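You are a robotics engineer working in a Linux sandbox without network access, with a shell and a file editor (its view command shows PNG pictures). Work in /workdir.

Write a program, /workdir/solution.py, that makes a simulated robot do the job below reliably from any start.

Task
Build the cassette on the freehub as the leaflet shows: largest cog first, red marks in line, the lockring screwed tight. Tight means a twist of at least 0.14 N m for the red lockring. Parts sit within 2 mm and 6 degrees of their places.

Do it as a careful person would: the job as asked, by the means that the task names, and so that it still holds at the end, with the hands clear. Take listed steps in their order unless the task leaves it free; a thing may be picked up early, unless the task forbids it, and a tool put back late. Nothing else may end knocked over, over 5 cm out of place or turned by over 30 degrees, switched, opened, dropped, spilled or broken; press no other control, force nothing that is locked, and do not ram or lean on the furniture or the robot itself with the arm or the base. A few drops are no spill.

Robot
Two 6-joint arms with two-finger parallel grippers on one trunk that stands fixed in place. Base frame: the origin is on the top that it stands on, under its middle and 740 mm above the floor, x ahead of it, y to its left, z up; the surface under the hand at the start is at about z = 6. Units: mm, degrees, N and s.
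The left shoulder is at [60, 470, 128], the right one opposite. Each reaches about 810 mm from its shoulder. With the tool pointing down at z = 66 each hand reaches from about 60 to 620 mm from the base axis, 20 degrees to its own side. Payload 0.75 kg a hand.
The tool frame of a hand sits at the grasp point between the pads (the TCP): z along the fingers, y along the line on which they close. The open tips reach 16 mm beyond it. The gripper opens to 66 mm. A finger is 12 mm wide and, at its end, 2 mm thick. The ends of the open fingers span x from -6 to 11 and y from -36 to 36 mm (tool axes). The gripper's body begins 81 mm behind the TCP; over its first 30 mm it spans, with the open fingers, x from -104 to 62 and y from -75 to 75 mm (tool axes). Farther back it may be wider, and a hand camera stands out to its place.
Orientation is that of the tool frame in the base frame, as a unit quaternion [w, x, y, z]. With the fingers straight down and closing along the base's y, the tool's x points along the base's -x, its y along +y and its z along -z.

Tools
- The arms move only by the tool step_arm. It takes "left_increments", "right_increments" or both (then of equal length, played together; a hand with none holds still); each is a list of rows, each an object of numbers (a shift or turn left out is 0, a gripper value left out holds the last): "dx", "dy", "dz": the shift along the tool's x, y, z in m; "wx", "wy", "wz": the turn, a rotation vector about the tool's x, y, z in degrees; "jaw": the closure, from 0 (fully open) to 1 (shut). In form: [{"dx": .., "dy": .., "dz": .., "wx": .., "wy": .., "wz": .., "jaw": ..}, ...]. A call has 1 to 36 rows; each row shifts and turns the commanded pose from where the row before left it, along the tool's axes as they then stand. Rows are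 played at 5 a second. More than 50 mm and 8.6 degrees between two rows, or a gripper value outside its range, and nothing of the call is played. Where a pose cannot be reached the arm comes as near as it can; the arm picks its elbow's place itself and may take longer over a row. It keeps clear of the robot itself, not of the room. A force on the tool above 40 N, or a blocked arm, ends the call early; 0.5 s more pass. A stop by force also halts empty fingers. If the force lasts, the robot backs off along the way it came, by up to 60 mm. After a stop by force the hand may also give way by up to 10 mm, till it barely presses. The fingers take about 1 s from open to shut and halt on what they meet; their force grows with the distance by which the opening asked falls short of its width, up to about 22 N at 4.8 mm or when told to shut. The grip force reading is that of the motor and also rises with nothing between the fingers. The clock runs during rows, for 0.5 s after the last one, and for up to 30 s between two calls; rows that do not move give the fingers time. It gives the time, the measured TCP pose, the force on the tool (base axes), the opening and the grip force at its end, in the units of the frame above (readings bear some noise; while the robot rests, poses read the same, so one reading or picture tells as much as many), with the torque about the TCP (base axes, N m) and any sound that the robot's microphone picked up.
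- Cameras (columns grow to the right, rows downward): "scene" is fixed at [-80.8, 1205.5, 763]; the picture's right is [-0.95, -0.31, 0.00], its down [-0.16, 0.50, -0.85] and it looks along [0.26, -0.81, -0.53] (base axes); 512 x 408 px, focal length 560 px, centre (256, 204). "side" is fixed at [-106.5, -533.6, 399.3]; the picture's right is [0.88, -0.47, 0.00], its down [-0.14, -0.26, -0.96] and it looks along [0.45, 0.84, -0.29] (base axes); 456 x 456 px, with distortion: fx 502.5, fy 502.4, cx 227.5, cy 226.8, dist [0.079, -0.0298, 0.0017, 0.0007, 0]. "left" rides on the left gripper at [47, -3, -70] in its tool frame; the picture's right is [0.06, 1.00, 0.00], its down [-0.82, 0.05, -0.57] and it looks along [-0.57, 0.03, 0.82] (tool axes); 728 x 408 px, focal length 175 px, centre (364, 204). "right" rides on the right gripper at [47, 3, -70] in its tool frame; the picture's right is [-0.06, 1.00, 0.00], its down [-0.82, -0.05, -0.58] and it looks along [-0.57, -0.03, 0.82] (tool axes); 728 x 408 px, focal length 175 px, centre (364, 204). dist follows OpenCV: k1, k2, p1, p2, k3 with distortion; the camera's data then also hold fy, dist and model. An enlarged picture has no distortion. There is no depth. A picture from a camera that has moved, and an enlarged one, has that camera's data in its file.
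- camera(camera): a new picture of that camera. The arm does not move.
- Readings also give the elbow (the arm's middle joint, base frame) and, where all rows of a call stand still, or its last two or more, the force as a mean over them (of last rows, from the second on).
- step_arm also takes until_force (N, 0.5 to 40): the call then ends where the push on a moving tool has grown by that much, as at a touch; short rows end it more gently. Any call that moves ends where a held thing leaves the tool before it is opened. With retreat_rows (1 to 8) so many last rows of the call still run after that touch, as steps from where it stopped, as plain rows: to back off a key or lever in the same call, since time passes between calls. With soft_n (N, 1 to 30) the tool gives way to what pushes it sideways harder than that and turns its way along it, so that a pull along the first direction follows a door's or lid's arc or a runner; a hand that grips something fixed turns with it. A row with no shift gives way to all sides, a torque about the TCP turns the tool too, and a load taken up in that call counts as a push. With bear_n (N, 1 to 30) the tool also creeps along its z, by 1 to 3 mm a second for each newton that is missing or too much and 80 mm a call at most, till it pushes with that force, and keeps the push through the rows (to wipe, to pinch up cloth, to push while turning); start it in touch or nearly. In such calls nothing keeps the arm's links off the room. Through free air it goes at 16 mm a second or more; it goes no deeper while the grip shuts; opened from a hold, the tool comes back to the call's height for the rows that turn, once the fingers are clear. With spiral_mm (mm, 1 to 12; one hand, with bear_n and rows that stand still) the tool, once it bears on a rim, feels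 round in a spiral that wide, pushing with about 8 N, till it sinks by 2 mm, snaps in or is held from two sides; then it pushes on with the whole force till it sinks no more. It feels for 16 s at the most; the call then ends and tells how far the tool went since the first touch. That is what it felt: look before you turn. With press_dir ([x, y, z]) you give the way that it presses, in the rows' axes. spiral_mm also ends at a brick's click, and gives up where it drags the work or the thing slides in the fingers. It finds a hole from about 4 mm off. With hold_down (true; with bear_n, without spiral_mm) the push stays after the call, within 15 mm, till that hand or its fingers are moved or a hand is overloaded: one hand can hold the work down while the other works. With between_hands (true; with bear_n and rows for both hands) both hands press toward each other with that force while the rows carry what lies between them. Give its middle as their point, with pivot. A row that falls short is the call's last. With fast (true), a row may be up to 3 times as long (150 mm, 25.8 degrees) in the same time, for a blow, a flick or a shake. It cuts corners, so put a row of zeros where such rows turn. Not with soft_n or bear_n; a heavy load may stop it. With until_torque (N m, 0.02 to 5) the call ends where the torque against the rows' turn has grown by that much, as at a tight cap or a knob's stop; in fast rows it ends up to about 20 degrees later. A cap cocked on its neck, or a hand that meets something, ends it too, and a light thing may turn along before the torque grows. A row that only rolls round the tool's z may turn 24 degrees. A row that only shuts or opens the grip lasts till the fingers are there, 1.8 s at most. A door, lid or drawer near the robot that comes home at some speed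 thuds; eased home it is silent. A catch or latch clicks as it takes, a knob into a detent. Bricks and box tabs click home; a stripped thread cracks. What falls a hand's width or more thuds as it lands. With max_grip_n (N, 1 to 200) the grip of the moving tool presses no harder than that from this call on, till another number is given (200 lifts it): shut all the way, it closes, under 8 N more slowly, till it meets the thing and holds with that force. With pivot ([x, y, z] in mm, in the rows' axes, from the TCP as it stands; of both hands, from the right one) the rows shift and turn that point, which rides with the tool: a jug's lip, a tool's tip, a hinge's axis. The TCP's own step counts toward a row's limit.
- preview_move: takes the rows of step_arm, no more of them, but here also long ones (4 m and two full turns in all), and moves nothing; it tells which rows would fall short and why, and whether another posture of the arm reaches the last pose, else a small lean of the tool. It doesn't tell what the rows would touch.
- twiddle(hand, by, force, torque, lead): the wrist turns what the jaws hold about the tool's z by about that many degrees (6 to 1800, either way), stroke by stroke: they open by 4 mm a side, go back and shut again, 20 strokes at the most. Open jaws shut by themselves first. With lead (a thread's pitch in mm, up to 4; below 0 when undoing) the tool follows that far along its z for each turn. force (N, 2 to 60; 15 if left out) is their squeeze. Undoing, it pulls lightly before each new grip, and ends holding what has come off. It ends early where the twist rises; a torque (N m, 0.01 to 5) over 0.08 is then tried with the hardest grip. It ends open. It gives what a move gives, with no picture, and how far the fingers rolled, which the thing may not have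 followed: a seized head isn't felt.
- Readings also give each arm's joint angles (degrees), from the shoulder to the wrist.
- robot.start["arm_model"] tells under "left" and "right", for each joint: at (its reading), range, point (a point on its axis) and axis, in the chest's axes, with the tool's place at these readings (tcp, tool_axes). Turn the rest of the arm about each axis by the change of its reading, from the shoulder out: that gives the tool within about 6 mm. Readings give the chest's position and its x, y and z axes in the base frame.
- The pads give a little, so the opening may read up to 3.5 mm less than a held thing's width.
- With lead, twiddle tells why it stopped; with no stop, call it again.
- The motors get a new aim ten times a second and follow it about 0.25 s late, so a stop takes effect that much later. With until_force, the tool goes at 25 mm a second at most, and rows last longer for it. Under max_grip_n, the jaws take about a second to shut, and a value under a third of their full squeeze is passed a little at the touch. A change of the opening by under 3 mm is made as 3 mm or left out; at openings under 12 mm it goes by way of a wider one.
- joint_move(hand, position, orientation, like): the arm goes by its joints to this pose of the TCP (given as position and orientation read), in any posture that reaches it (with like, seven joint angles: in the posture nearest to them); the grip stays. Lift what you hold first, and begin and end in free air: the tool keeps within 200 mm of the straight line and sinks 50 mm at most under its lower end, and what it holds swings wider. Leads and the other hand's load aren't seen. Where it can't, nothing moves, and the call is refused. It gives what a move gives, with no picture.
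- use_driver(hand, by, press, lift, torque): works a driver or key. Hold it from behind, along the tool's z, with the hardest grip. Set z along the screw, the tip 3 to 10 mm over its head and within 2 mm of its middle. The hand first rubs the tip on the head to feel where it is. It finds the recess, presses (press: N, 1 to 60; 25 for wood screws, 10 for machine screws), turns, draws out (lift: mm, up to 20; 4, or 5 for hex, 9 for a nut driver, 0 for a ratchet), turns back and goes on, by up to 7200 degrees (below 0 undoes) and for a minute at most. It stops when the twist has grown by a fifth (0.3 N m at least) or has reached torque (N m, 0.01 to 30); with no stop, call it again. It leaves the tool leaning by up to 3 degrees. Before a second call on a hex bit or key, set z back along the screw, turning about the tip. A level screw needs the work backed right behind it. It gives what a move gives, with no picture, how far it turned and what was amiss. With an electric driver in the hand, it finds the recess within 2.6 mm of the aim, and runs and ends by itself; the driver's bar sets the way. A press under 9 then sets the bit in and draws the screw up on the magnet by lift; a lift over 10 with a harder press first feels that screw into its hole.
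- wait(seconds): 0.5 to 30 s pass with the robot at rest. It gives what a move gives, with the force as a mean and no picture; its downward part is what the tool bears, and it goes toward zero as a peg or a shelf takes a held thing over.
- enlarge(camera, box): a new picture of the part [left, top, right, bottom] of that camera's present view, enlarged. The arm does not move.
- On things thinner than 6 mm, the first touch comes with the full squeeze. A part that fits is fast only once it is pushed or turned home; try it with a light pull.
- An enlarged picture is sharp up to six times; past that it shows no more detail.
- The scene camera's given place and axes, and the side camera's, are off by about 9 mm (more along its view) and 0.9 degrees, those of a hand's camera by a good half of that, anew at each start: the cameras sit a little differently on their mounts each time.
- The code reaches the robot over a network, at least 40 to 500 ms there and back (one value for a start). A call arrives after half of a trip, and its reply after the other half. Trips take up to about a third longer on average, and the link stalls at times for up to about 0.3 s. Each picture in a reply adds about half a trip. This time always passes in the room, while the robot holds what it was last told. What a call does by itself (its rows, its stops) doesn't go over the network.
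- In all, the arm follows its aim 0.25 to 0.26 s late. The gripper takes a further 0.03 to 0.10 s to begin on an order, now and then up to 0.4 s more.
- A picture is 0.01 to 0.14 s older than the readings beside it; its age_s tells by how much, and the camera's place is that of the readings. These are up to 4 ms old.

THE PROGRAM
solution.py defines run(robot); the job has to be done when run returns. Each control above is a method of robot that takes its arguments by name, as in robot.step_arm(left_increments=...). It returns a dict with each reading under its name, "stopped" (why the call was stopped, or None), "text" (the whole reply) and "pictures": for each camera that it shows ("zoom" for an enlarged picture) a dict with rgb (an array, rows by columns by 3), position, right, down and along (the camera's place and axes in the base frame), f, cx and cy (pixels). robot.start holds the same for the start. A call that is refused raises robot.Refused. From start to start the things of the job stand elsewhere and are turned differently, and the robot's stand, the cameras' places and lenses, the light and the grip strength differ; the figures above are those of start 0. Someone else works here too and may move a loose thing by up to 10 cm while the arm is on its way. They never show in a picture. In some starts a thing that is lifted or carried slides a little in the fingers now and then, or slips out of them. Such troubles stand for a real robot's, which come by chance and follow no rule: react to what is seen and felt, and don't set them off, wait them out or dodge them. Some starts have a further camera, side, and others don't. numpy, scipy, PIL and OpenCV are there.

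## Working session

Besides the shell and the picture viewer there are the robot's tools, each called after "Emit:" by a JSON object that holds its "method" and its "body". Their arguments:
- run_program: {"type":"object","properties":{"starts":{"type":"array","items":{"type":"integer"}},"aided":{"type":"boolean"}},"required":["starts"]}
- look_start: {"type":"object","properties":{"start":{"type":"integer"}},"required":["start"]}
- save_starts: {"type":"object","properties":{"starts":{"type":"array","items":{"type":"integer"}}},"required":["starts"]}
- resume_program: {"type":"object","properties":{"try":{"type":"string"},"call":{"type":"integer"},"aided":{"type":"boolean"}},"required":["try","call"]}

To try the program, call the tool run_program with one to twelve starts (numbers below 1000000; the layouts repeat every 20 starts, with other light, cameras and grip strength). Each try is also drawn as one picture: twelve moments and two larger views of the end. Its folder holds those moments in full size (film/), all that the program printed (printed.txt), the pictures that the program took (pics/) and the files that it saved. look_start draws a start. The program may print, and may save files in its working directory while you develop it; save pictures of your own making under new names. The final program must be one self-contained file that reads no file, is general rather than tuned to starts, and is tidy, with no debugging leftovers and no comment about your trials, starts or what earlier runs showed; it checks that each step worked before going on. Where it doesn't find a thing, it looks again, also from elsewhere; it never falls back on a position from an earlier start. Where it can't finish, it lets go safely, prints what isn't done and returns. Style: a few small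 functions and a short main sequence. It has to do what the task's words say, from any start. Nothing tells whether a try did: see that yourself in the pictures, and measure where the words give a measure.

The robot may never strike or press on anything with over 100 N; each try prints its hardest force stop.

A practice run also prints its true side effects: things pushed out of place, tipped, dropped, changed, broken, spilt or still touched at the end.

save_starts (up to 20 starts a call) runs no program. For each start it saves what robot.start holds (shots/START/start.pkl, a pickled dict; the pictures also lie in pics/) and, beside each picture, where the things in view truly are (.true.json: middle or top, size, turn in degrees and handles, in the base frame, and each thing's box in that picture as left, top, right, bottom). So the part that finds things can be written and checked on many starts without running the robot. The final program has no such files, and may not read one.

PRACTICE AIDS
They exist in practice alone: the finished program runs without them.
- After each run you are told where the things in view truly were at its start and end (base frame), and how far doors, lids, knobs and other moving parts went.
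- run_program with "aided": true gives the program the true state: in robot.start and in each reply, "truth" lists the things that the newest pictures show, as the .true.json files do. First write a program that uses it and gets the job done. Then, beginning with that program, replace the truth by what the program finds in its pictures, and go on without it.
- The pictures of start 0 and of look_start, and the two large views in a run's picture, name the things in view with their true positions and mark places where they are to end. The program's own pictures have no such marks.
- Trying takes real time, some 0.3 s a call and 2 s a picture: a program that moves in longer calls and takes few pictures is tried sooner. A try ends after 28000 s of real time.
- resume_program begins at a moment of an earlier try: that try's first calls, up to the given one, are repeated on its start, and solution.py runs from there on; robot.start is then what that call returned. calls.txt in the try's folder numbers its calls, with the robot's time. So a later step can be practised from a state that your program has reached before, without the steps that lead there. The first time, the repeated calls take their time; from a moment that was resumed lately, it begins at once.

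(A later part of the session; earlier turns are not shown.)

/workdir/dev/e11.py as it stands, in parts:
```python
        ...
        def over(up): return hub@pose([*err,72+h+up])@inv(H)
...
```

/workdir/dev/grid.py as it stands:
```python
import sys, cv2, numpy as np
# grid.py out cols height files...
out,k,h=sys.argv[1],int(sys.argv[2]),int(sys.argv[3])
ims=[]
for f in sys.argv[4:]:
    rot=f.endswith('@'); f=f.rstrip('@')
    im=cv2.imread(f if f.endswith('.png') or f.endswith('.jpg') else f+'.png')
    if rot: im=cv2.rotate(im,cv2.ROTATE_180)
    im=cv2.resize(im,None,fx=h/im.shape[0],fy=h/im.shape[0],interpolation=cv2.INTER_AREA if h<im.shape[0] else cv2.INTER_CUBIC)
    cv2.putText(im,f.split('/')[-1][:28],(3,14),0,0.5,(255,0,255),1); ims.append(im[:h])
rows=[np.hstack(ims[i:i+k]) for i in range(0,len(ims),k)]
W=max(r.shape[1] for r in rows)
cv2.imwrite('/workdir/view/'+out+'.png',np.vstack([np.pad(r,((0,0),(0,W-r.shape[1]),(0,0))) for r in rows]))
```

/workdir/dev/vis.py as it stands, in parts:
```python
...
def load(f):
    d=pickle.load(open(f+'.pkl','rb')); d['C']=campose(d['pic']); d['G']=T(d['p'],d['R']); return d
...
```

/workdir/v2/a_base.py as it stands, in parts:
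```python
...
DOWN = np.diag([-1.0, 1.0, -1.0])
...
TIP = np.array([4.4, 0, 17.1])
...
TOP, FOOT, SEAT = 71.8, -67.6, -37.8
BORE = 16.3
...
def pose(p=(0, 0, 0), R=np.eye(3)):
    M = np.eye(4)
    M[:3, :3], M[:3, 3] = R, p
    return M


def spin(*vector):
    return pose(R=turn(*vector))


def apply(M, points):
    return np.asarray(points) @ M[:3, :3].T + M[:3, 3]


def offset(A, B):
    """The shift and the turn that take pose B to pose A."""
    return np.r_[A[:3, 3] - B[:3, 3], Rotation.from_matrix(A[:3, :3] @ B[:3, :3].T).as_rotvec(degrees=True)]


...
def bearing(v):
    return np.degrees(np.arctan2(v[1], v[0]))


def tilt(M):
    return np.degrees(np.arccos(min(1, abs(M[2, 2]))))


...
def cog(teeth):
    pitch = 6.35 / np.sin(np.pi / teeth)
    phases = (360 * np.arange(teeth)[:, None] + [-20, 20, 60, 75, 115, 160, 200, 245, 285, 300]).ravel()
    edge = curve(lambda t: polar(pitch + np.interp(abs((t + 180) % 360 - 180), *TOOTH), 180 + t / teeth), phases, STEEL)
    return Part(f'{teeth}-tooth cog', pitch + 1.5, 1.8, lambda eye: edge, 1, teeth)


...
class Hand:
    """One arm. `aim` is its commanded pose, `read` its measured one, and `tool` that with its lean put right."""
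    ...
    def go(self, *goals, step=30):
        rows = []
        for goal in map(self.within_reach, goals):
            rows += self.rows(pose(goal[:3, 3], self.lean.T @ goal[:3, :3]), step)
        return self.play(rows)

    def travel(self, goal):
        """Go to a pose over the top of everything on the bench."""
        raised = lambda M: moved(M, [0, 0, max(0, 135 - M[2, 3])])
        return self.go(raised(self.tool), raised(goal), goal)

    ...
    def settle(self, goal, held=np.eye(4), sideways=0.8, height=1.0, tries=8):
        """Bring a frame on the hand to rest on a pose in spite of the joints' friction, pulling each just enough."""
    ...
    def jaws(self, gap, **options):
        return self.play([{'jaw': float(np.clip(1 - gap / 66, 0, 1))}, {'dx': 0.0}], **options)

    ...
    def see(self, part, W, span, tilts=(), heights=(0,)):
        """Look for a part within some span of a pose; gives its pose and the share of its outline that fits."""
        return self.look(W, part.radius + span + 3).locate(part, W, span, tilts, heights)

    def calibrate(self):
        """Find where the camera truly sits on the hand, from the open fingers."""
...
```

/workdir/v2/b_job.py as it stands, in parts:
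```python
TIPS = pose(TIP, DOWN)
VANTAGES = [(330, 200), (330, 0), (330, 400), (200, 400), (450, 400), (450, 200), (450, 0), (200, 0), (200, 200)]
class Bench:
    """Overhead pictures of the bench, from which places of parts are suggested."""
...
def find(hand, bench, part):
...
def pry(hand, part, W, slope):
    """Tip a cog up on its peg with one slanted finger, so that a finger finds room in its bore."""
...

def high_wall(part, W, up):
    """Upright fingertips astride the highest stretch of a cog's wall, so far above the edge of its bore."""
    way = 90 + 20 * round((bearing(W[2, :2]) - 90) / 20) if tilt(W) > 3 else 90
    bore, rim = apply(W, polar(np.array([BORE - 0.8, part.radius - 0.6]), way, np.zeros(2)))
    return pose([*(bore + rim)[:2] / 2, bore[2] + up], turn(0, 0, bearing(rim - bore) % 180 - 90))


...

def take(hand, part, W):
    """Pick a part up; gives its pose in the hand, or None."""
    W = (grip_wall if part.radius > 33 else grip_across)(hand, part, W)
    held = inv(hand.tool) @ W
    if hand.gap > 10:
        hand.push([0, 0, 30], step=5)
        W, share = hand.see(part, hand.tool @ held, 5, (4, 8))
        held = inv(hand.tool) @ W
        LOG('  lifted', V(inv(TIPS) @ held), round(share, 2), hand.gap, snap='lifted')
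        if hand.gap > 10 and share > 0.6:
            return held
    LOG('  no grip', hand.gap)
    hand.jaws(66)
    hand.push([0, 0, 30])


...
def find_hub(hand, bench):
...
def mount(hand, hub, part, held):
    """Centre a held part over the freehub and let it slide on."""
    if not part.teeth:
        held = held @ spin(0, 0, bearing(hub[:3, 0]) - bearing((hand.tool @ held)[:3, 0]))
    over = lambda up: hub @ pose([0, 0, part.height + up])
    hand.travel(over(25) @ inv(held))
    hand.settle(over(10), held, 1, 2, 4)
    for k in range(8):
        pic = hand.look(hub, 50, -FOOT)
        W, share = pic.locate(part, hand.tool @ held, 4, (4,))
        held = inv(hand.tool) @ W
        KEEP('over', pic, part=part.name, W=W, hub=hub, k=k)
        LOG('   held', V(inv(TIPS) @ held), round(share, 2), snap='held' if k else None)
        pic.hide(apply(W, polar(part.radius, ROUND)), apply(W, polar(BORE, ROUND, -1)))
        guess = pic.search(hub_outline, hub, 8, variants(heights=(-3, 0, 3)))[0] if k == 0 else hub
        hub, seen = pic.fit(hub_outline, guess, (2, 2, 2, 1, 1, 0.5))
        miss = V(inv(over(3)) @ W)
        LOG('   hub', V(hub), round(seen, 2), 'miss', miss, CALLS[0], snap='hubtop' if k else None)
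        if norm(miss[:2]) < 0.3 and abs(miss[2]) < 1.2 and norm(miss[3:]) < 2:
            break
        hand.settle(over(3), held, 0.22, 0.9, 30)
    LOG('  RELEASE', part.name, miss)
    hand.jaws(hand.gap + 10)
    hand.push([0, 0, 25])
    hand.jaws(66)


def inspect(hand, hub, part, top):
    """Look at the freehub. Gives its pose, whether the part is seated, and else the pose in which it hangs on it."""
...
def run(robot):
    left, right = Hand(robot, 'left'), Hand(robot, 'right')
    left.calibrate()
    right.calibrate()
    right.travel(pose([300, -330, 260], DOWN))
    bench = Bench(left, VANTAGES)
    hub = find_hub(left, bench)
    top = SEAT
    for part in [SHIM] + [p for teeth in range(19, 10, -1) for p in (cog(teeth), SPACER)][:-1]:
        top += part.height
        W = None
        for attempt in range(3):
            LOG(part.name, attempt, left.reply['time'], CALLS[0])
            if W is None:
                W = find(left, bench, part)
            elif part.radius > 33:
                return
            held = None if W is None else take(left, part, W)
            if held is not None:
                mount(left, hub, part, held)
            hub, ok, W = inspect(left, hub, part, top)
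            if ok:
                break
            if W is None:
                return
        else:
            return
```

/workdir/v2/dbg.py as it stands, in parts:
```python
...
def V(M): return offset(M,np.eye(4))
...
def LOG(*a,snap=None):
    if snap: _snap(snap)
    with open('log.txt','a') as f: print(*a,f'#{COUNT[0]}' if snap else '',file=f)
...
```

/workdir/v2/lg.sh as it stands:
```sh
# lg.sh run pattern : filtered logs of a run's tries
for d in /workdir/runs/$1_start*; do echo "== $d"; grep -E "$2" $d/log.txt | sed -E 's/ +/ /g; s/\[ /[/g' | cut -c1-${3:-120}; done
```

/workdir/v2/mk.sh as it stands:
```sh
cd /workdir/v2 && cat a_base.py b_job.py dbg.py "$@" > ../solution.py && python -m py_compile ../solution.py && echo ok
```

View /workdir/view/out.png

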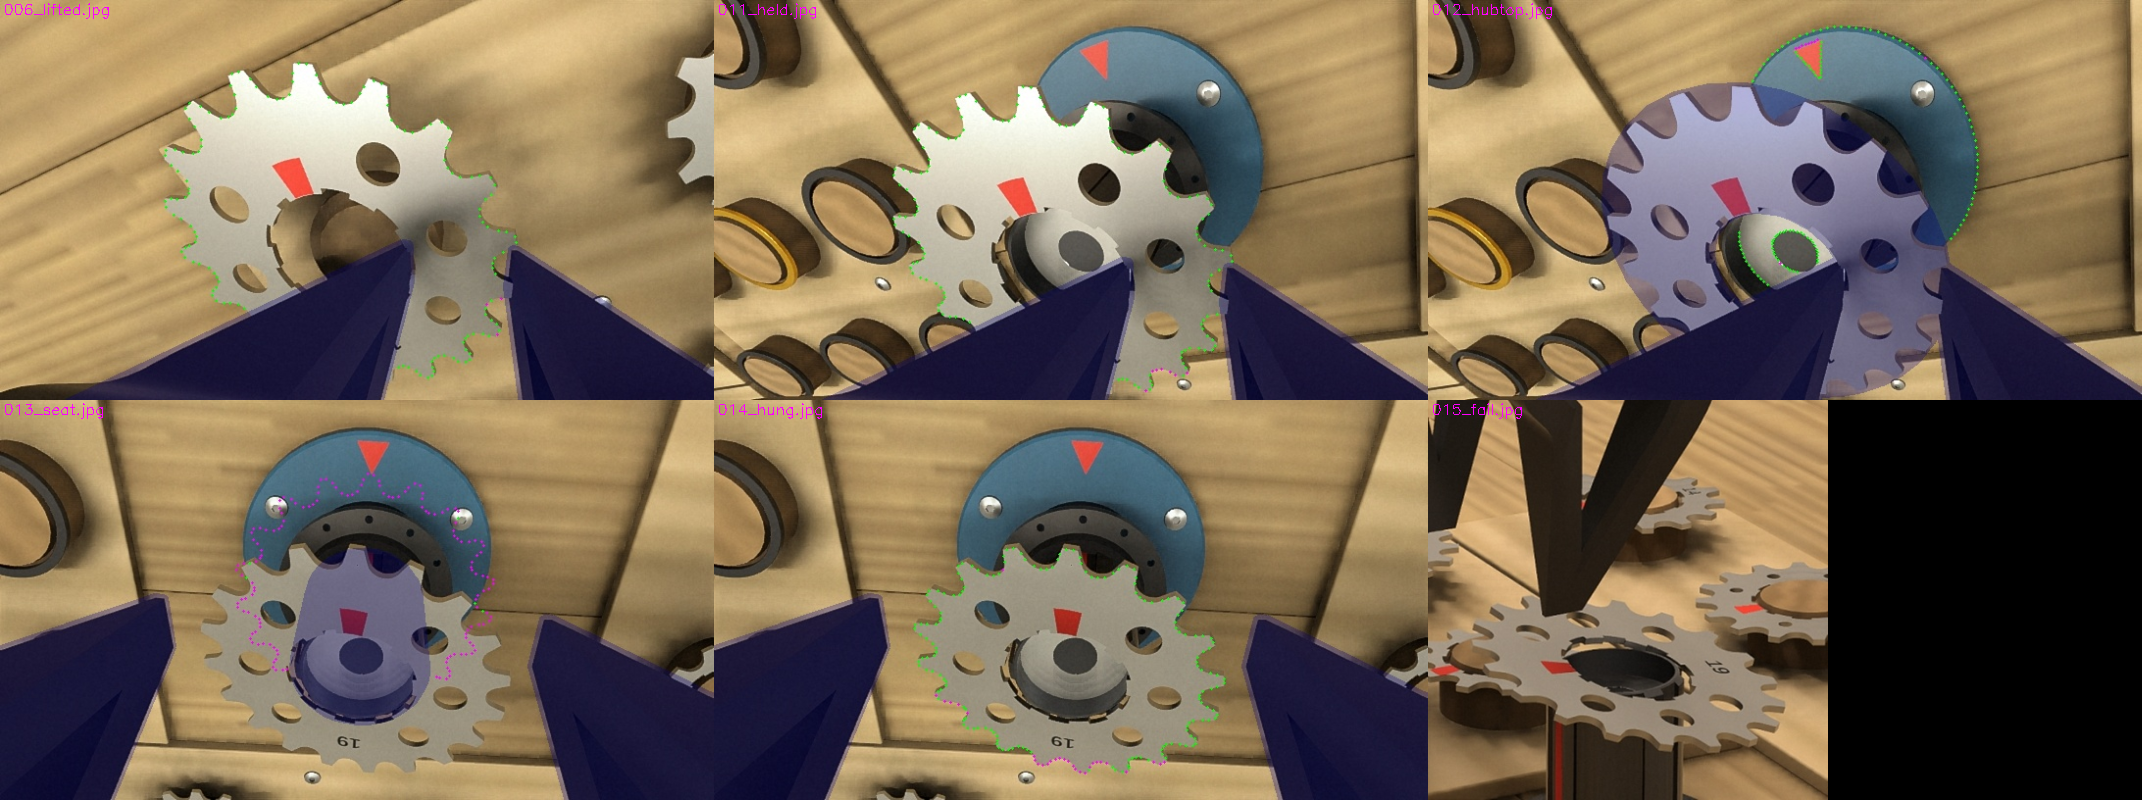

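```bash
cd /workdir; sh v2/lg.sh 019 "free|down|lifted|STOP|RELEASE|HUNG" 200; grep -A4 lifted runs/019_start1/log.txt | cut -c1-200; cat dev/e9.py | tail -60; ls runs | tail -30
```

```text
== /workdir/runs/019_start0
 place freehub (330, 200) [299.85 220.24 4.56 0.09 1.92 0.01] 1.0 
 free [1.03 -2.83 0.35 8.1 -1.42 3. ] 0.98 #5
 down False [-1.49 0.59 -1.23 0.18 0.33 -0.18] over flat -0.5400875338603797 [-1.9, 3.4, 13.7] 
 lifted [-0.63 -26.96 1.12 8.75 1.19 20.78] 0.97 23.0 #6
 RELEASE 19-tooth cog [-0.02 0.11 0.26 -0.44 -0.12 -0.07] 
 HUNG [1.11 -2.3 2.96 9.36 9.98 -0.99] 0.81 #14
== /workdir/runs/019_start1
 place freehub (330, 200) [292.16 163.24 7.01 -1.78 2.96 0. ] 1.0 
 free [-0.15 -3.65 -0.15 11.33 -4.14 -0.61] 0.96 #5
 down True [-0.14 0.85 -0.25 0.07 0.04 0.27] over flat -0.5806927355854263 [0.5, -0.4, -0.6] 
 lifted [-0.14 -26.66 0.44 11.82 -4.09 19.41] 0.9 22.6 #6
 STOP left stopped in row 10 (left hand): the held thing left the tool; the commanded pose is now the measured one [323.0, 199.4, 116.9] 
 RELEASE 19-tooth cog [13.28 13.55 -1.92 3.24 -3.41 8.87] 
 HUNG [21.02 3.08 -27.04 -7.66 9.26 -4.77] 0.05 #22
== /workdir/runs/019_start2
 place freehub (330, 200) [298.19 207.65 3.64 -1.19 1.95 -0.03] 1.0 
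 free [-0.55 -2.91 0.19 10.63 -3.41 1.15] 0.99 #5
 down False [0.61 1.67 -0.49 0.41 -0.02 -0.13] over flat -0.4493460304105277 [-1.0, -0.5, 0.9] 
 lifted [-0.23 -26.39 -0.46 15.16 -6.75 19.91] 0.9 22.4 #6
 RELEASE 19-tooth cog [-0.06 -0.18 -0.61 0.34 -0.33 0.04] 
 HUNG [-1.09 -2.01 3.15 8.41 0.63 -0.16] 0.87 #14
  lifted [ -0.14 -26.66   0.44  11.82  -4.09  19.41] 0.9 22.6 #6
   STOP left stopped in row 10 (left hand): the held thing left the tool; the commanded pose is now the measured one [323.0, 199.4, 116.9] 
   held [ -2.78 -23.62   2.14   9.46  -1.97  28.09] 0.12 
   hub [309.38 167.37  76.95  -0.5   -0.75   0.71] 0.71 miss [-3.85  8.06  4.94 -0.92  3.82  8.46] 42 
   held [ -7.8  -22.69   3.17  14.05  -4.63  28.65] 0.08 #7
def run(robot):
    L=Hand(robot,'left')
    print('cal',L.calibrate())
    def inh(W): return V(inv(L.tool@pose(TIP,DOWN))@W)
    travel(L,pose([325,215,130],DOWN))
    hub,q=L.see(hub_outline,pose([310,215,0]),HUBBOX,span=18,reach=4,spread=(5,5,5,3,3,4))
    hub=L.level(hub,0)
    hub,q=L.see(hub_outline,hub,HUBBOX); print('hub',V(hub),q); lean=L.lean.copy()
    for N,c,a,sd in [(19,[245,355],-8,1),(17,[350,465],6,1),(16,[455,355],-4,-1),(18,[455,145],-1,-1)]:
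        W=pose([*c,21.8],turn(0,0,a)); out=cog_outline(N); R=pitch_radius(N)+1.5
        travel(L,W@pose([0,0,30],DOWN)@pose(-TIP))
        W,q=L.see(out,W,R,span=10,yaws=(-4,0,4)); W=L.level(W)
        L.jaws(60)
        def pry(up): return W@pose([0,sd*(R+2),-1.8+up],turn(-20*sd,0,0)@DOWN)@pose(-TIP-[0,sd*30,-10])
        L.go(pry(25)); L.settle(pry(15),1,4)
        W,q=L.see(out,W,R,span=4); W=L.level(W); snap('cog'); print(N,'tilted',q)
        L.settle(pry(7),.8,4); L.settle(pry(0),.6,8)
        W,q=L.see(out,W,R,span=2); W0=W; side(robot,'s',[*c,25]); print('down',offset(pry(0),L.tool))
        L.jaws(46,max_grip_n=3); L.note(robot.wait(seconds=1)); state(L,'pressed')
        for k in range(4):
            W,q=L.see(out,W,R,span=7,spread=(3,3,3,6,6,4),reach=3); print(k,V(inv(W0)@W),round(q,2),L.gap,L.reply['left_finger_force'],(L.read[:3,3]))
            L.push([0,0,5 if k==0 else 2.5],step=1.5)
        W,q=L.see(out,W,R,span=7,spread=(3,3,3,6,6,4),reach=3); print(V(inv(W0)@W),round(q,2),L.gap,L.reply['left_finger_force'],(L.read[:3,3])); snap('cog')
        side(robot,'s',[*c,25])
        L.jaws(66); L.push([0,0,20]); 
        wall=(R+16)/2
        def grip(up): return pose(apply(W,[0,sd*wall,0])*[1,1,0]+[0,0,W0[2,3]+up],W0[:3,:3]@DOWN)@pose(-TIP)
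        L.go(grip(20)); L.jaws(R-16+12); L.settle(grip(10),1,4)
        W,q=L.see(out,W,R,span=5,spread=(3,3,3,6,6,4),reach=3); print('free',V(inv(W0)@W),round(q,2)); snap('cog')
        L.settle(grip(4),.8,4); L.settle(grip(.3),.8,8,.5); print('down',offset(grip(0),L.tool))
        L.jaws(0,max_grip_n=200); state(L,'shut')
        W,q=L.see(out,W,R,span=5,spread=(3,3,3,6,6,4),reach=3); print('held',inh(W),round(q,2)); H=inv(L.tool)@W
        L.push([0,0,25],step=4); state(L,'up')
        W,q=L.see(out,L.tool@H,R,span=5,spread=(3,3,3,6,6,4),reach=3); print('lifted',inh(W),round(q,2)); H=inv(L.tool)@W; snap('cog')
        side(robot,'s',[*c,40])
        if q<.5: L.jaws(66); continue
        L.lean=lean
        def over(up): return hub@pose([0,0,73.8+up])@inv(H)
        travel(L,over(20))
        W,q=L.see(out,L.tool@H,R,span=3); print('carried',inh(W),round(q,2)); H=inv(L.tool)@W
        L.settle(over(8),.6,6); L.settle(over(3.5),.35,14,.7)
        W,q=L.see(out,L.tool@H,R); print('over',V(inv(hub)@W),round(q,2)); snap('over')
        side(robot,'s',[310,215,65])
        L.jaws(L.gap+10); L.push([0,0,10]); 
        W,q=L.see(out,hub@pose([0,0,36]),R+8,span=3,yaws=(-6,-3,0,3,6),reach=4,spread=(3,3,6,3,3,4)); print('dropped',V(inv(hub)@W),round(q,2)); snap('dropped')
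        side(robot,'s',[310,215,55]); L.jaws(66)
009_start0
010_start0
011_start0
012_start1
012_start11
012_start13
012_start14
012_start2
013_start19
014_start19
015_start0
015_start1
015_start2
015_start3
015_start4
015_start5
015_start6
015_start7
015_start8
015_start9
016_start0
016_start1
017_start0
017_start1
018_start0
018_start1
018_start2
019_start0
019_start1
019_start2
```

```bash
cd /workdir; python - <<'E'
import pickle
s=pickle.load(open('shots/0/start.pkl','rb'))
print(s['arm_model']['left']['range'], s['arm_model']['left']['at'])
E
python - <<'E'
import re
p='/workdir/v2/b_job.py'; s=open(p).read()
a=s.index('def high_wall'); b=s.index('def take')
s=s[:a]+'''def high_wall(part, W):
    """The frame of the fingertips, in a cog's own, astride the highest stretch of its wall."""
    way = 20 * round((bearing(W[2, :2]) - 90) / 24) if tilt(W) > 3 else 0
    wall = spin(0, 0, way) @ pose([0, (BORE + part.radius - 1.4) / 2, 0])
    return wall if (W @ wall)[0, 0] > 0 else wall @ spin(0, 0, 180)


def grip_wall(hand, part, W):
    """Grip a cog that is too wide for the jaws between its rim and its bore."""
    flat = W
    for slope in (8, 10, 12):
        if tilt(W) < 5:
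            W = pry(hand, part, W, slope)
        grip = high_wall(part, W)
        hand.go(W @ pose([0, 0, 25]) @ grip @ inv(TIPS))
        hand.jaws(part.radius - BORE + 8)
        hand.settle(W @ pose([0, 0, 12]) @ grip, TIPS, 1.5, 2, 4)
        W, share = hand.see(part, W, 8, (5, 10, 15), (-2, 2))
        LOG('  free', V(inv(flat) @ W), round(share, 2), snap='free')
        if tilt(W) > 5:
            break
    hand.settle(W @ pose([0, 0, 3]) @ grip, TIPS, 1, 1.5, 4)
    W, share = hand.see(part, W, 3)
    goal = W @ pose([0, 0, -3.5]) @ grip
    ok = hand.settle(goal, TIPS, 1, 0.5, 6)
    LOG('  down', ok, offset(goal, hand.tool @ TIPS), 'over flat', (hand.tool @ TIPS)[2, 3] - flat[2, 3], hand.reply['left_wrist_force'])
    hand.jaws(0, max_grip_n=200)
    return W


'''+s[b:]
s=s.replace('''    hand.travel(over(25) @ inv(held))
''','''    if hand.travel(over(25) @ inv(held))['stopped']:
        return
''')
s=s.replace('''        miss = V(inv(over(3)) @ W)''','''        jut = apply(inv(held), TIP + [0, 0, 0])[2] + part.height
        up = 1.5 + (max(0, -jut) if part.radius > 33 else 0)
        miss = V(inv(over(up)) @ W)''').replace("hand.settle(over(3), held, 0.22, 0.9, 30)","hand.settle(over(up), held, 0.22, 0.7, 30)").replace("abs(miss[2]) < 1.2","abs(miss[2]) < 1").replace("LOG('  RELEASE', part.name, miss)","LOG('  RELEASE', part.name, miss, 'up', round(up, 1), 'tool', V(hand.tool @ TIPS)[3:])")
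s=s.replace('''            elif part.radius > 33:
                return
''','')
open(p,'w').write(s)
E
cat > v2/x2.py <<'E'
def run(robot):
    left, right = Hand(robot, 'left'), Hand(robot, 'right')
    left.calibrate(); right.travel(pose([300, -330, 260], DOWN))
    bench = Bench(left, VANTAGES); hub = find_hub(left, bench); top = SEAT
    for N in (19,18,17,16,15,14):
        part=cog(N); top+=part.height; W=None
        for attempt in range(3):
            LOG(part.name,attempt,left.reply['time'],CALLS[0])
            W=find(left,bench,part) if W is None else W
            held=None if W is None else take(left,part,W)
            if held is not None: mount(left,hub,part,held)
            hub,ok,W=inspect(left,hub,part,top)
            if ok or W is None: break
        if not ok:
            if W is not None: return
            top-=part.height
E
sh v2/mk.sh x2.py
```

```text
[[-175.0, 175.0], [-104.0, 70.0], [0.0, 0.0], [2.0, 178.0], [-175.0, 175.0], [-105.0, 126.0], [-175.0, 175.0]] [37.98, -3.48, 0.0, 91.58, 0.16, 92.74, 37.8]
ok
```

Emit:
{"method": "run_program", "body": {"starts": [0,1,2]}}

```text
start 0: the program ran to its end; ended at 1342 s after 1163 calls; force stops 0; side effects: none; picture: runs/020_start0/film.png
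truly, at the start (base frame, mm): gold base shim middle [295.0, 30.0, 21.0], turned -90.0 degrees; nineteen-tooth cog middle [245.0, 355.0, 21.0], turned -98.0 degrees; black cog spacer middle [225.0, 100.0, 21.0], turned -90.0 degrees; eighteen-tooth cog middle [455.0, 145.0, 21.0], turned -91.0 degrees; black cog spacer middle [225.0, 30.0, 21.0], turned -90.0 degrees; seventeen-tooth cog middle [350.0, 465.0, 21.0], turned -84.0 degrees; black cog spacer middle [225.0, -40.0, 21.0], turned -90.0 degrees; sixteen-tooth cog middle [455.0, 355.0, 21.0], turned -94.0 degrees; black cog spacer middle [295.0, 100.0, 21.0], turned -90.0 degrees; fifteen-tooth cog middle [455.0, 45.0, 21.0], turned -87.0 degrees; black cog spacer middle [295.0, -40.0, 21.0], turned -90.0 degrees; fourteen-tooth cog middle [455.0, 465.0, 21.0], turned -97.0 degrees; black cog spacer middle [365.0, 100.0, 21.0], turned -90.0 degrees; thirteen-tooth cog middle [245.0, 465.0, 21.0], turned -90.0 degrees; black cog spacer middle [365.0, 30.0, 21.0], turned -90.0 degrees; twelve-tooth cog middle [350.0, 355.0, 21.0], turned -83.0 degrees
truly, at the end (base frame, mm): gold base shim middle [295.0, 30.0, 21.0], turned -90.0 degrees; nineteen-tooth cog middle [352.0, 163.0, 7.0], turned -62.0 degrees; black cog spacer middle [225.0, 100.0, 21.0], turned -90.0 degrees; eighteen-tooth cog middle [389.0, 177.0, 5.0], turned -149.0 degrees; black cog spacer middle [225.0, 30.0, 21.0], turned -90.0 degrees; seventeen-tooth cog middle [266.0, 169.0, 5.0], turned -62.0 degrees; black cog spacer middle [225.0, -40.0, 21.0], turned -90.0 degrees; sixteen-tooth cog middle [313.0, 214.0, 73.0], turned -91.0 degrees; black cog spacer middle [295.0, 100.0, 21.0], turned -90.0 degrees; fifteen-tooth cog middle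 [455.0, 45.0, 21.0], turned -87.0 degrees; black cog spacer middle [295.0, -40.0, 21.0], turned -90.0 degrees; fourteen-tooth cog middle [455.0, 465.0, 21.0], turned -97.0 degrees; black cog spacer middle [365.0, 100.0, 21.0], turned -90.0 degrees; thirteen-tooth cog middle [245.0, 465.0, 21.0], turned -90.0 degrees; black cog spacer middle [365.0, 30.0, 21.0], turned -90.0 degrees; twelve-tooth cog middle [350.0, 355.0, 21.0], turned -83.0 degrees

start 1: the program ran to its end; ended at 789 s after 630 calls; force stops 0; side effects: none; picture: runs/020_start1/film.png
truly, at the start (base frame, mm): gold base shim middle [295.0, -20.0, 21.0], turned -90.0 degrees; nineteen-tooth cog middle [245.0, 305.0, 21.0], turned -98.0 degrees; black cog spacer middle [225.0, 50.0, 21.0], turned -90.0 degrees; eighteen-tooth cog middle [455.0, 95.0, 21.0], turned -91.0 degrees; black cog spacer middle [225.0, -20.0, 21.0], turned -90.0 degrees; seventeen-tooth cog middle [350.0, 415.0, 21.0], turned -84.0 degrees; black cog spacer middle [225.0, -90.0, 21.0], turned -90.0 degrees; sixteen-tooth cog middle [455.0, 305.0, 21.0], turned -94.0 degrees; black cog spacer middle [295.0, 50.0, 21.0], turned -90.0 degrees; fifteen-tooth cog middle [455.0, -5.0, 21.0], turned -87.0 degrees; black cog spacer middle [295.0, -90.0, 21.0], turned -90.0 degrees; fourteen-tooth cog middle [455.0, 415.0, 21.0], turned -97.0 degrees; black cog spacer middle [365.0, 50.0, 21.0], turned -90.0 degrees; thirteen-tooth cog middle [245.0, 415.0, 21.0], turned -90.0 degrees; black cog spacer middle [365.0, -20.0, 21.0], turned -90.0 degrees; twelve-tooth cog middle [350.0, 305.0, 21.0], turned -83.0 degrees
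truly, at the end (base frame, mm): gold base shim middle [295.0, -20.0, 21.0], turned -90.0 degrees; nineteen-tooth cog middle [241.0, 300.0, 21.0], turned -91.0 degrees; black cog spacer middle [225.0, 50.0, 21.0], turned -90.0 degrees; eighteen-tooth cog middle [311.0, 167.0, 72.0], turned -89.0 degrees; black cog spacer middle [225.0, -20.0, 21.0], turned -90.0 degrees; seventeen-tooth cog middle [350.0, 415.0, 21.0], turned -84.0 degrees; black cog spacer middle [225.0, -90.0, 21.0], turned -90.0 degrees; sixteen-tooth cog middle [455.0, 305.0, 21.0], turned -94.0 degrees; black cog spacer middle [295.0, 50.0, 21.0], turned -90.0 degrees; fifteen-tooth cog middle [455.0, -5.0, 21.0], turned -87.0 degrees; black cog spacer middle [295.0, -90.0, 21.0], turned -90.0 degrees; fourteen-tooth cog middle [455.0, 415.0, 21.0], turned -97.0 degrees; black cog spacer middle [365.0, 50.0, 21.0], turned -90.0 degrees; thirteen-tooth cog middle [245.0, 415.0, 21.0], turned -90.0 degrees; black cog spacer middle [365.0, -20.0, 21.0], turned -90.0 degrees; twelve-tooth cog middle [350.0, 305.0, 21.0], turned -83.0 degrees

start 2: the program ran to its end; ended at 1238 s after 766 calls; force stops 3, the hardest at 53 N; side effects: none; picture: runs/020_start2/film.png
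truly, at the start (base frame, mm): gold base shim middle [295.0, 30.0, 21.0], turned -90.0 degrees; nineteen-tooth cog middle [245.0, 355.0, 21.0], turned -98.0 degrees; black cog spacer middle [225.0, 100.0, 21.0], turned -90.0 degrees; eighteen-tooth cog middle [455.0, 145.0, 21.0], turned -91.0 degrees; black cog spacer middle [225.0, 30.0, 21.0], turned -90.0 degrees; seventeen-tooth cog middle [350.0, 465.0, 21.0], turned -84.0 degrees; black cog spacer middle [225.0, -40.0, 21.0], turned -90.0 degrees; sixteen-tooth cog middle [455.0, 355.0, 21.0], turned -94.0 degrees; black cog spacer middle [295.0, 100.0, 21.0], turned -90.0 degrees; fifteen-tooth cog middle [455.0, 45.0, 21.0], turned -87.0 degrees; black cog spacer middle [295.0, -40.0, 21.0], turned -90.0 degrees; fourteen-tooth cog middle [455.0, 465.0, 21.0], turned -97.0 degrees; black cog spacer middle [365.0, 100.0, 21.0], turned -90.0 degrees; thirteen-tooth cog middle [245.0, 465.0, 21.0], turned -90.0 degrees; black cog spacer middle [365.0, 30.0, 21.0], turned -90.0 degrees; twelve-tooth cog middle [350.0, 355.0, 21.0], turned -83.0 degrees
truly, at the end (base frame, mm): gold base shim middle [295.0, 30.0, 21.0], turned -90.0 degrees; nineteen-tooth cog middle [310.0, 215.0, 35.0], turned -90.0 degrees; black cog spacer middle [225.0, 100.0, 21.0], turned -90.0 degrees; eighteen-tooth cog middle [310.0, 215.0, 37.0], turned -90.0 degrees; black cog spacer middle [225.0, 30.0, 21.0], turned -90.0 degrees; seventeen-tooth cog middle [315.0, 292.0, 7.0], turned -86.0 degrees; black cog spacer middle [225.0, -40.0, 21.0], turned -90.0 degrees; sixteen-tooth cog middle [310.0, 215.0, 38.0], turned -90.0 degrees; black cog spacer middle [295.0, 100.0, 21.0], turned -90.0 degrees; fifteen-tooth cog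 middle [460.0, 57.0, 20.0], turned -83.0 degrees; black cog spacer middle [295.0, -40.0, 21.0], turned -90.0 degrees; fourteen-tooth cog middle [297.0, 222.0, 64.0], turned -101.0 degrees; black cog spacer middle [365.0, 100.0, 21.0], turned -90.0 degrees; thirteen-tooth cog middle [245.0, 465.0, 21.0], turned -90.0 degrees; black cog spacer middle [365.0, 30.0, 21.0], turned -90.0 degrees; twelve-tooth cog middle [350.0, 355.0, 21.0], turned -83.0 degrees
```

```bash
cd /workdir; sh v2/lg.sh 020 "tooth cog [0-9] |free |down|lifted|STOP|RELEASE|HUNG|SEAT|no grip" 150
```

```text
== /workdir/runs/020_start0
19-tooth cog 0 12.0 6 
 free [1.08 -0.89 0.61 10.23 -1.81 3.96] 1.0 #5
 down False [-0.94 1.58 -0.63 0.33 0.27 -0.05] over flat 2.4098804615610874 [0.0, -3.9, 7.2] 
 lifted [-0.47 -27.04 3.01 0.4 0.24 20.52] 0.83 23.2 #6
 RELEASE 19-tooth cog [0.27 -0.04 0.43 -0.01 -0.09 -0.12] up 2.7 tool [-0.5 -0.66 -17.8 ] 
 SEAT 19-tooth cog [0. 0.09 0.11 0.06 -0.15 0.9 ] 0.03 #9
 HUNG [23.16 -3.29 -30.43 5.4 8.94 7.12] 0.12 #10
18-tooth cog 0 98.5 63 
 free [0.95 -2.91 0.8 10.47 3.12 -3.97] 0.98 #14
 down False [-0.14 2.51 -0.68 0.22 0.05 0.22] over flat 2.891847160630732 [12.1, -11.4, 4.1] 
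 lifted [0.64 -26.54 2.64 1.92 -2.33 0.08] 0.92 20.2 #15
 RELEASE 18-tooth cog [0.21 -1.28 1.27 -0.09 -0.2 -0.45] up 3.3 tool [1.48 -5.1 4.51] 
 SEAT 18-tooth cog [0.11 0.05 0.14 -0.05 0.03 -3.38] 0.04 #30
 HUNG [25.28 -0.36 -32.64 -6.72 5.21 6.64] 0.12 #31
17-tooth cog 0 393.5 288 
 free [1.14 -1.93 0.89 9.24 0.7 4.71] 1.0 #35
 down False [-1.66 2.17 -1.08 0.1 0.37 0.18] over flat 1.839111326062195 [6.0, -3.5, 9.0] 
 lifted [-0.41 -25.52 2.68 0.97 -1.03 0.26] 0.93 18.4 #36
 RELEASE 17-tooth cog [-0.16 -0.85 1.04 -0.2 0.06 -0.26] up 4.0 tool [7.35 8.95 3.72] 
 SEAT 17-tooth cog [-0.06 0.09 -0.02 -0.02 -0.04 5.07] 0.05 #51
 HUNG [-1.7 -0.92 2.88 3.69 -1.61 -0.65] 0.81 #52
17-tooth cog 1 664.1 510 
 free [6.27 -6.02 1.68 14.42 5.56 -4.56] 0.19 #55
 down False [-1.14 1.54 -1.55 0.14 0.68 0.05] over flat 5.1371140401690525 [7.5, -7.3, 13.4] 
 no grip 0.0 
 SEAT 17-tooth cog [0.02 -0.05 0.31 -0.14 -0.16 4.36] 0.06 #56
 HUNG [5.12 0.02 -4.17 -12.38 -0.85 -8.34] 0.13 #57
16-tooth cog 0 747.4 554 
 free [-0.31 -0.71 -0.02 8.46 -1.97 1.32] 1.0 #61
 down False [-1.4 1.85 -1.29 0.13 0.45 -0.05] over flat 1.0201272125096743 [9.0, -4.2, 11.9] 
 lifted [-0.32 -24.12 1.79 5.59 3.11 20.32] 0.93 17.2 #62
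 RELEASE 16-tooth cog [-0.01 0.21 -0.08 -0.03 -0.23 -0.4 ] up 3.5 tool [-4.7 -4.58 -18.18] 
 SEAT 16-tooth cog [0.02 -0.04 -0.72 -0.22 0.12 -5.98] 0.07 #69
 HUNG [-0.13 -1.79 2.97 11.83 9.88 6.28] 0.82 #70
16-tooth cog 1 918.5 681 
 free [0.75 -3.43 2.54 0.24 -0.2 -0.03] 0.85 #72
 down False [-0.01 -0.19 0.7 -0.02 -0.01 -0.05] over flat 4.058825950959871 [4.2, -3.3, -1.8] 
 lifted [0.41 -24.52 3.94 -0.31 -0.23 -40.3 ] 0.76 16.3 #73
 RELEASE 16-tooth cog [0.24 -1.08 0.04 0.12 -0.08 -0.37] up 3.4 tool [0.5 -0.09 44.42] 
 SEAT 16-tooth cog [0.03 -0.05 0.39 -0.17 -0. 5.63] 0.06 #88
 HUNG [0.84 -0.03 3.11 0.22 11.26 -0.01] 0.84 #89
16-tooth cog 2 1138.0 869 
 free [2.24 -4.75 1.87 0.09 0.34 -0.26] 0.89 #91
 down False [0.01 0.69 0.37 -0.07 -0.02 0.24] over flat 2.7023127275961656 [-1.0, 2.3, -4.0] 
 lifted [0.66 -24.28 4.05 -0.44 -0.24 -80.75] 0.81 16.8 #92
 RELEASE 16-tooth cog [0.3 -1.65 0.16 0.26 -0.07 0.01] up 3.5 tool [0.38 -0.18 85.23] 
 SEAT 16-tooth cog [-0.01 0. 0.04 0.06 -0. 3.95] 0.03 #107
 HUNG [1.24 -0.94 3.13 3.13 9.83 -0.48] 0.83 #108
== /workdir/runs/020_start1
19-tooth cog 0 12.7 6 
 free [-1.32 -0.56 0.92 4.75 -3.51 0.33] 0.44 #5
 down False [1.09 1.09 -1.5 0.02 -0.02 0.42] over flat 0.8751226467055808 [-0.3, 1.2, 0.2] 
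 STOP left stopped in row 4 (left hand): the held thing left the tool; the commanded pose is now the measured one [252.9, 326.1, 53.1] 
 lifted [-0.84 -22.88 1.55 5.78 5.97 17. ] 0.18 0.0 #6
 no grip 0.0 
 SEAT 19-tooth cog [-0.07 -0.1 -0.48 -0.03 0. 0.09] 0.04 #7
 HUNG [26.4 2.23 -34.26 -7.58 9.73 -8.25] 0.07 #8
18-tooth cog 0 78.5 43 
 free [-0.31 -2.99 0.04 9.41 2.2 0.67] 0.98 #12
 down False [0.78 0.79 -1. 0.16 0.01 0.1 ] over flat 1.8325135087217994 [-15.7, 14.1, 1.7] 
 lifted [0.2 -26.53 2.9 1.02 -0.95 0.04] 0.89 20.4 #13
 RELEASE 18-tooth cog [0.63 1.02 -0.37 0.26 -0.08 0.25] up 2.9 tool [-1.48 0.17 2.66] 
 SEAT 18-tooth cog [-0.05 -0.03 -0.08 -0.15 0.08 -0.11] 0.04 #28
 HUNG [-0.62 -0.95 3.05 2.9 5.34 1.61] 0.86 #29
18-tooth cog 1 393.2 269 
 free [0.15 -2.07 0.95 -0.29 -0.01 0.07] 0.99 #31
 down False [0.26 0.26 0.36 0.02 -0.02 -0.06] over flat -0.521564627316522 [1.3, -1.5, -5.6] 
 lifted [-0.47 -26.2 4.18 -0.04 -0.08 -59.27] 0.86 21.1 #32
 RELEASE 18-tooth cog [-0.26 0.89 -0.17 -0.11 -0.04 -0.21] up 4.0 tool [-0.38 -0.23 60.52] 
 SEAT 18-tooth cog [0.01 0.02 0.05 0.03 -0.02 7.43] 0.02 #47
 HUNG [-0.93 1.44 2.96 -6.2 0.87 0.17] 0.83 #48
18-tooth cog 2 548.5 382 
 free [1.65 -1.94 0.38 -0.47 -0.33 -0.07] 0.96 #50
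 down False [0.48 0.06 1.22 -0.2 0.06 0.18] over flat -1.5961275446577048 [3.0, -4.5, -3.8] 
 lifted [0.2 26.47 4.93 1. -2.2 -20.29] 0.91 20.4 #51
 RELEASE 18-tooth cog [0.2 0.74 -0.45 0.07 0.05 -0.36] up 3.2 tool [0.22 3.11 21.96] 
 SEAT 18-tooth cog [0.05 -0.08 0.17 0.02 0.01 -5.44] 0.04 #66
 HUNG [0.25 2.31 2.83 -6.91 4.25 0.7 ] 0.81 #67
== /workdir/runs/020_start2
19-tooth cog 0 15.8 6 
 free [-3.14 -1.72 -1.4 9.13 -1.48 2.44] 0.99 #5
 down False [-1.48 0.17 -1.38 0.12 0.36 -0.09] over flat 0.9534757910044718 [5.0, -0.5, 15.8] 
 lifted [-0.21 -27.17 3.15 0.43 1.86 19.99] 0.86 23.1 #6
 RELEASE 19-tooth cog [0.06 0.04 0.1 -0.1 -0.04 0.14] up 2.9 tool [-0.45 -2.64 -20.26] 
 SEAT 19-tooth cog [0.08 -0.11 -0.02 -0.03 0.15 3.67] 0.05 #9
 HUNG [-1.07 -0.34 0.33 9.82 5.47 -0.01] 0.92 #10
19-tooth cog 1 113.3 53 
 free [-0.34 -0.6 -0.93 -0.3 0.33 -0. ] 0.99 #12
 down True [0.23 0.18 0.19 -0.04 -0.15 -0. ] over flat 0.36713975264493115 [2.4, -0.2, -4.7] 
 STOP left stopped in row 5 (left hand): the force on the tool passed its limit at 44 N (the readings are from after the stop); the commanded pose is 
 lifted [-0.42 -26.45 2.15 1.18 -0.09 -20.31] 0.95 28.9 #13
 RELEASE 19-tooth cog [0.24 1.26 -0.53 -0.23 0.46 4.68] up 1.8 tool [0.34 -13.28 -1.77] 
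 SEAT 19-tooth cog [-0.86 -0.1 1.4 0.05 -0.26 -0.62] 0.98 #28
18-tooth cog 0 313.1 169 
 free [-1.41 -2.42 -0.24 7.88 0.94 1.82] 0.99 #31
 down False [-0.65 0.15 -0.97 0.14 -0.14 -0.05] over flat 0.692758192778058 [6.2, -4.4, 7.7] 
 lifted [-0.17 -26.59 2.99 0.5 -0.68 -0.02] 0.91 20.1 #32
 RELEASE 18-tooth cog [-0.01 0.01 -0.87 -0.12 0.16 -0.03] up 2.7 tool [-0.69 0.17 -0.29] 
 SEAT 18-tooth cog [-0.58 -0.01 0.8 0.01 -0.2 -0.04] 0.71 #35
17-tooth cog 0 436.5 218 
 free [-2.08 -1.31 -0.55 8.93 1.56 2.97] 1.0 #38
 down False [-0.27 0.26 -1.36 -0.08 0.22 -0.17] over flat 0.7198987526873282 [-7.0, -0.2, 15.2] 
 lifted [-0.34 -25.21 2.32 1.58 0.38 20.17] 0.9 19.0 #39
 STOP left stopped in row 11 (left hand): the held thing left the tool; the commanded pose is now the measured one [323.1, 289.7, 134.7] 
 SEAT 17-tooth cog [0.01 -0.01 0.03 0.03 0.08 3.61] 0.06 #40
 HUNG [13.77 -0.95 -21.08 1.03 17.25 8.6 ] 0.08 #41
16-tooth cog 0 509.7 251 
 free [-1.67 -1.97 -0.34 9.9 2.88 3.38] 0.97 #45
 down False [-0.25 0.99 -1. 0.17 0.22 0.05] over flat 1.0494339867445923 [-8.4, 1.8, 1.5] 
 lifted [-0.17 -24.62 2.89 -0.27 -0.79 -0.28] 0.83 16.3 #46
 RELEASE 16-tooth cog [-0.19 0.06 -0.27 0.16 -0.33 -0.67] up 2.5 tool [-0.02 -0.1 -0.32] 
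 SEAT 16-tooth cog [-0.02 -0.09 -0.04 -0.01 -0.02 -1.05] 0.04 #55
 HUNG [-1.16 -0.32 0.06 8.97 2.74 -0.26] 0.89 #56
16-tooth cog 1 653.0 317 
 free [-0.93 -0.46 -1.18 -0.19 0.55 -0.03] 0.65 #58
 down False [0.72 0.72 0.54 0.01 -0.15 0.24] over flat -1.1605771827056657 [1.3, -2.4, -1.3] 
 STOP left stopped in row 5 (left hand): the force on the tool passed its limit at 40 N (the readings are from after the stop); the commanded pose is 
 lifted [0.36 -23.27 3.26 1.57 0.7 -21.08] 0.59 29.6 #59
 no grip 29.6 
 SEAT 16-tooth cog [-0.04 0.01 -0.21 0.06 0.01 3.96] 0.02 #60
 HUNG [-1.21 -0.34 -0.11 10.25 3.54 0.23] 0.93 #61
16-tooth cog 2 702.7 335 
 free [-0.79 -0.47 -1.21 -0.19 0.53 -0.06] 0.66 #63
 down True [-0.39 -0.82 -0.03 0.04 0.23 0.05] over flat 0.020835111006405782 [1.6, -0.8, 4.7] 
 STOP left stopped in row 7 (left hand): the force on the tool passed its limit at 53 N (the readings are from after the stop); the commanded pose is 
 lifted [-1.07 -23.33 1.93 0.24 0.08 -20.07] 0.63 20.1 #64
 RELEASE 16-tooth cog [-1.66 1.49 -0.54 0.72 -1.39 -5.74] up 1.5 tool [-2.82 2.39 19.81] 
 SEAT 16-tooth cog [-0.5 0.1 0.09 0.23 -0.03 -0.18] 0.4 #79
 HUNG [9.92 -1.82 -11.19 5.96 10.56 3.8 ] 0.09 #80
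15-tooth cog 0 1056.4 564 
 down False [4.08 -0.58 4.98 -0.21 -0.38 -0.3 ] 
 lifted [2.07 7.09 7.29 -8.01 3.4 29.87] 0.13 36.0 #84
 no grip 36.0 
 SEAT 15-tooth cog [-0.03 0.08 -0.04 0.06 -0.11 -9.87] 0.03 #85
 HUNG [4.39 -1.71 -5.57 6.18 10.49 5.05] 0.09 #86
14-tooth cog 0 1101.9 581 
 down False [1.43 0.69 0.89 0.18 -0.2 0.08] 
 lifted [0.84 -0.1 4.76 0.18 -0.01 0.23] 0.83 57.8 #90
 RELEASE 14-tooth cog [-0.18 -0.03 -0.08 0.13 -0.01 -0.22] up 1.5 tool [-0.22 -0.27 -0.59] 
 SEAT 14-tooth cog [-0.01 -0.02 -0.09 0.03 -0. 4.75] 0.03 #93
 HUNG [-1.21 0.01 0.82 -4.37 11.11 0.1 ] 0.85 #94
14-tooth cog 1 1191.1 627 
 down True [-0.2 -0.01 0.22 -0.08 0.11 0.23] 
 lifted [-0.84 2. 3.57 -5.23 -3.57 -4.48] 0.32 58.1 #97
 no grip 58.1 
 SEAT 14-tooth cog [-0.01 -0.01 -0.1 0.03 -0.02 0.01] 0.04 #98
 HUNG [18.51 0.63 -22.81 2.17 18.12 10.76] 0.17 #99
```

```bash
cd /workdir; awk '/^18-tooth cog 0/,/^17-tooth cog 0/' runs/020_start0/log.txt | sed -E 's/ +/ /g; s/\[ /[/g' | grep -E "held|hub" | cut -c1-150; ls runs/020_start2/*fail* runs/020_start0/*fail*; python dev/grid.py out 4 400 runs/020_start2/011_fail.jpg runs/020_start2/057_fail.jpg runs/020_start2/095_fail.jpg runs/020_start0/053_fail.jpg runs/020_start2/010_hung.jpg runs/020_start2/056_hung.jpg runs/020_start2/094_hung.jpg
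```

```text
 held [-0.6 -26.6 4.44 -1.94 4.62 -2.01] 0.87 
 hub [310.21 218.46 73.25 -0.27 -0.37 2.57] 0.61 miss [-1.32 2.43 7.66 -3.76 7.43 -1.81] 117 
 held [-0.63 -26.58 4.41 -1.91 4.67 -1.96] 0.86 #16
 hub [310.75 220.02 71.93 -0.13 -0.34 2.85] 0.66 miss [-0.79 -1.83 1.66 0.07 -0.04 0. ] 122 #17
 held [-0.62 -26.56 4.43 -1.86 4.66 -1.85] 0.91 #18
 hub [310.78 219.55 71.88 -0.12 -0.23 2.86] 0.66 miss [0.58 -1.31 2.27 -0.17 -0. 0.34] 145 #19
 held [-0.57 -26.56 4.36 -1.83 4.7 -1.76] 0.84 #20
 hub [310.65 219.89 71.82 -0.07 -0.27 2.92] 0.67 miss [0.06 -1.47 1.26 -0.23 -0.22 0. ] 175 #21
 held [-0.54 -26.57 4.35 -1.77 4.67 -1.66] 0.9 #22
 hub [310.99 219.97 71.88 -0.14 -0.29 2.87] 0.62 miss [-0.05 -1.03 1.11 -0.13 -0.27 0.56] 205 #23
 held [-0.53 -26.54 4.36 -1.75 4.66 -1.62] 0.84 #24
 hub [310.45 219.86 71.97 -0.18 -0.35 2.9 ] 0.63 miss [0.6 -1.13 1.29 -0.2 -0.14 0.21] 231 #25
 held [-0.51 -26.56 4.31 -1.69 4.7 -1.57] 0.89 #26
 hub [310.8 220.01 71.56 -0.12 -0.42 2.9 ] 0.64 miss [0.4 -1.05 1.22 -0.18 -0.22 0.13] 261 #27
 held [-0.51 -26.55 4.37 -1.67 4.65 -1.54] 0.86 #28
 hub [310.53 220.12 71.93 -0.25 -0.38 2.88] 0.64 miss [0.21 -1.28 1.27 -0.09 -0.2 -0.45] 264 #29
 hub [309.69 221.68 72.75 0. -0. 2.71] 0.96 
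runs/020_start0/011_fail.jpg
runs/020_start0/032_fail.jpg
runs/020_start0/053_fail.jpg
runs/020_start0/058_fail.jpg
runs/020_start0/071_fail.jpg
runs/020_start0/090_fail.jpg
runs/020_start0/109_fail.jpg
runs/020_start2/011_fail.jpg
runs/020_start2/042_fail.jpg
runs/020_start2/057_fail.jpg
runs/020_start2/062_fail.jpg
runs/020_start2/081_fail.jpg
runs/020_start2/087_fail.jpg
runs/020_start2/095_fail.jpg
runs/020_start2/100_fail.jpg
```

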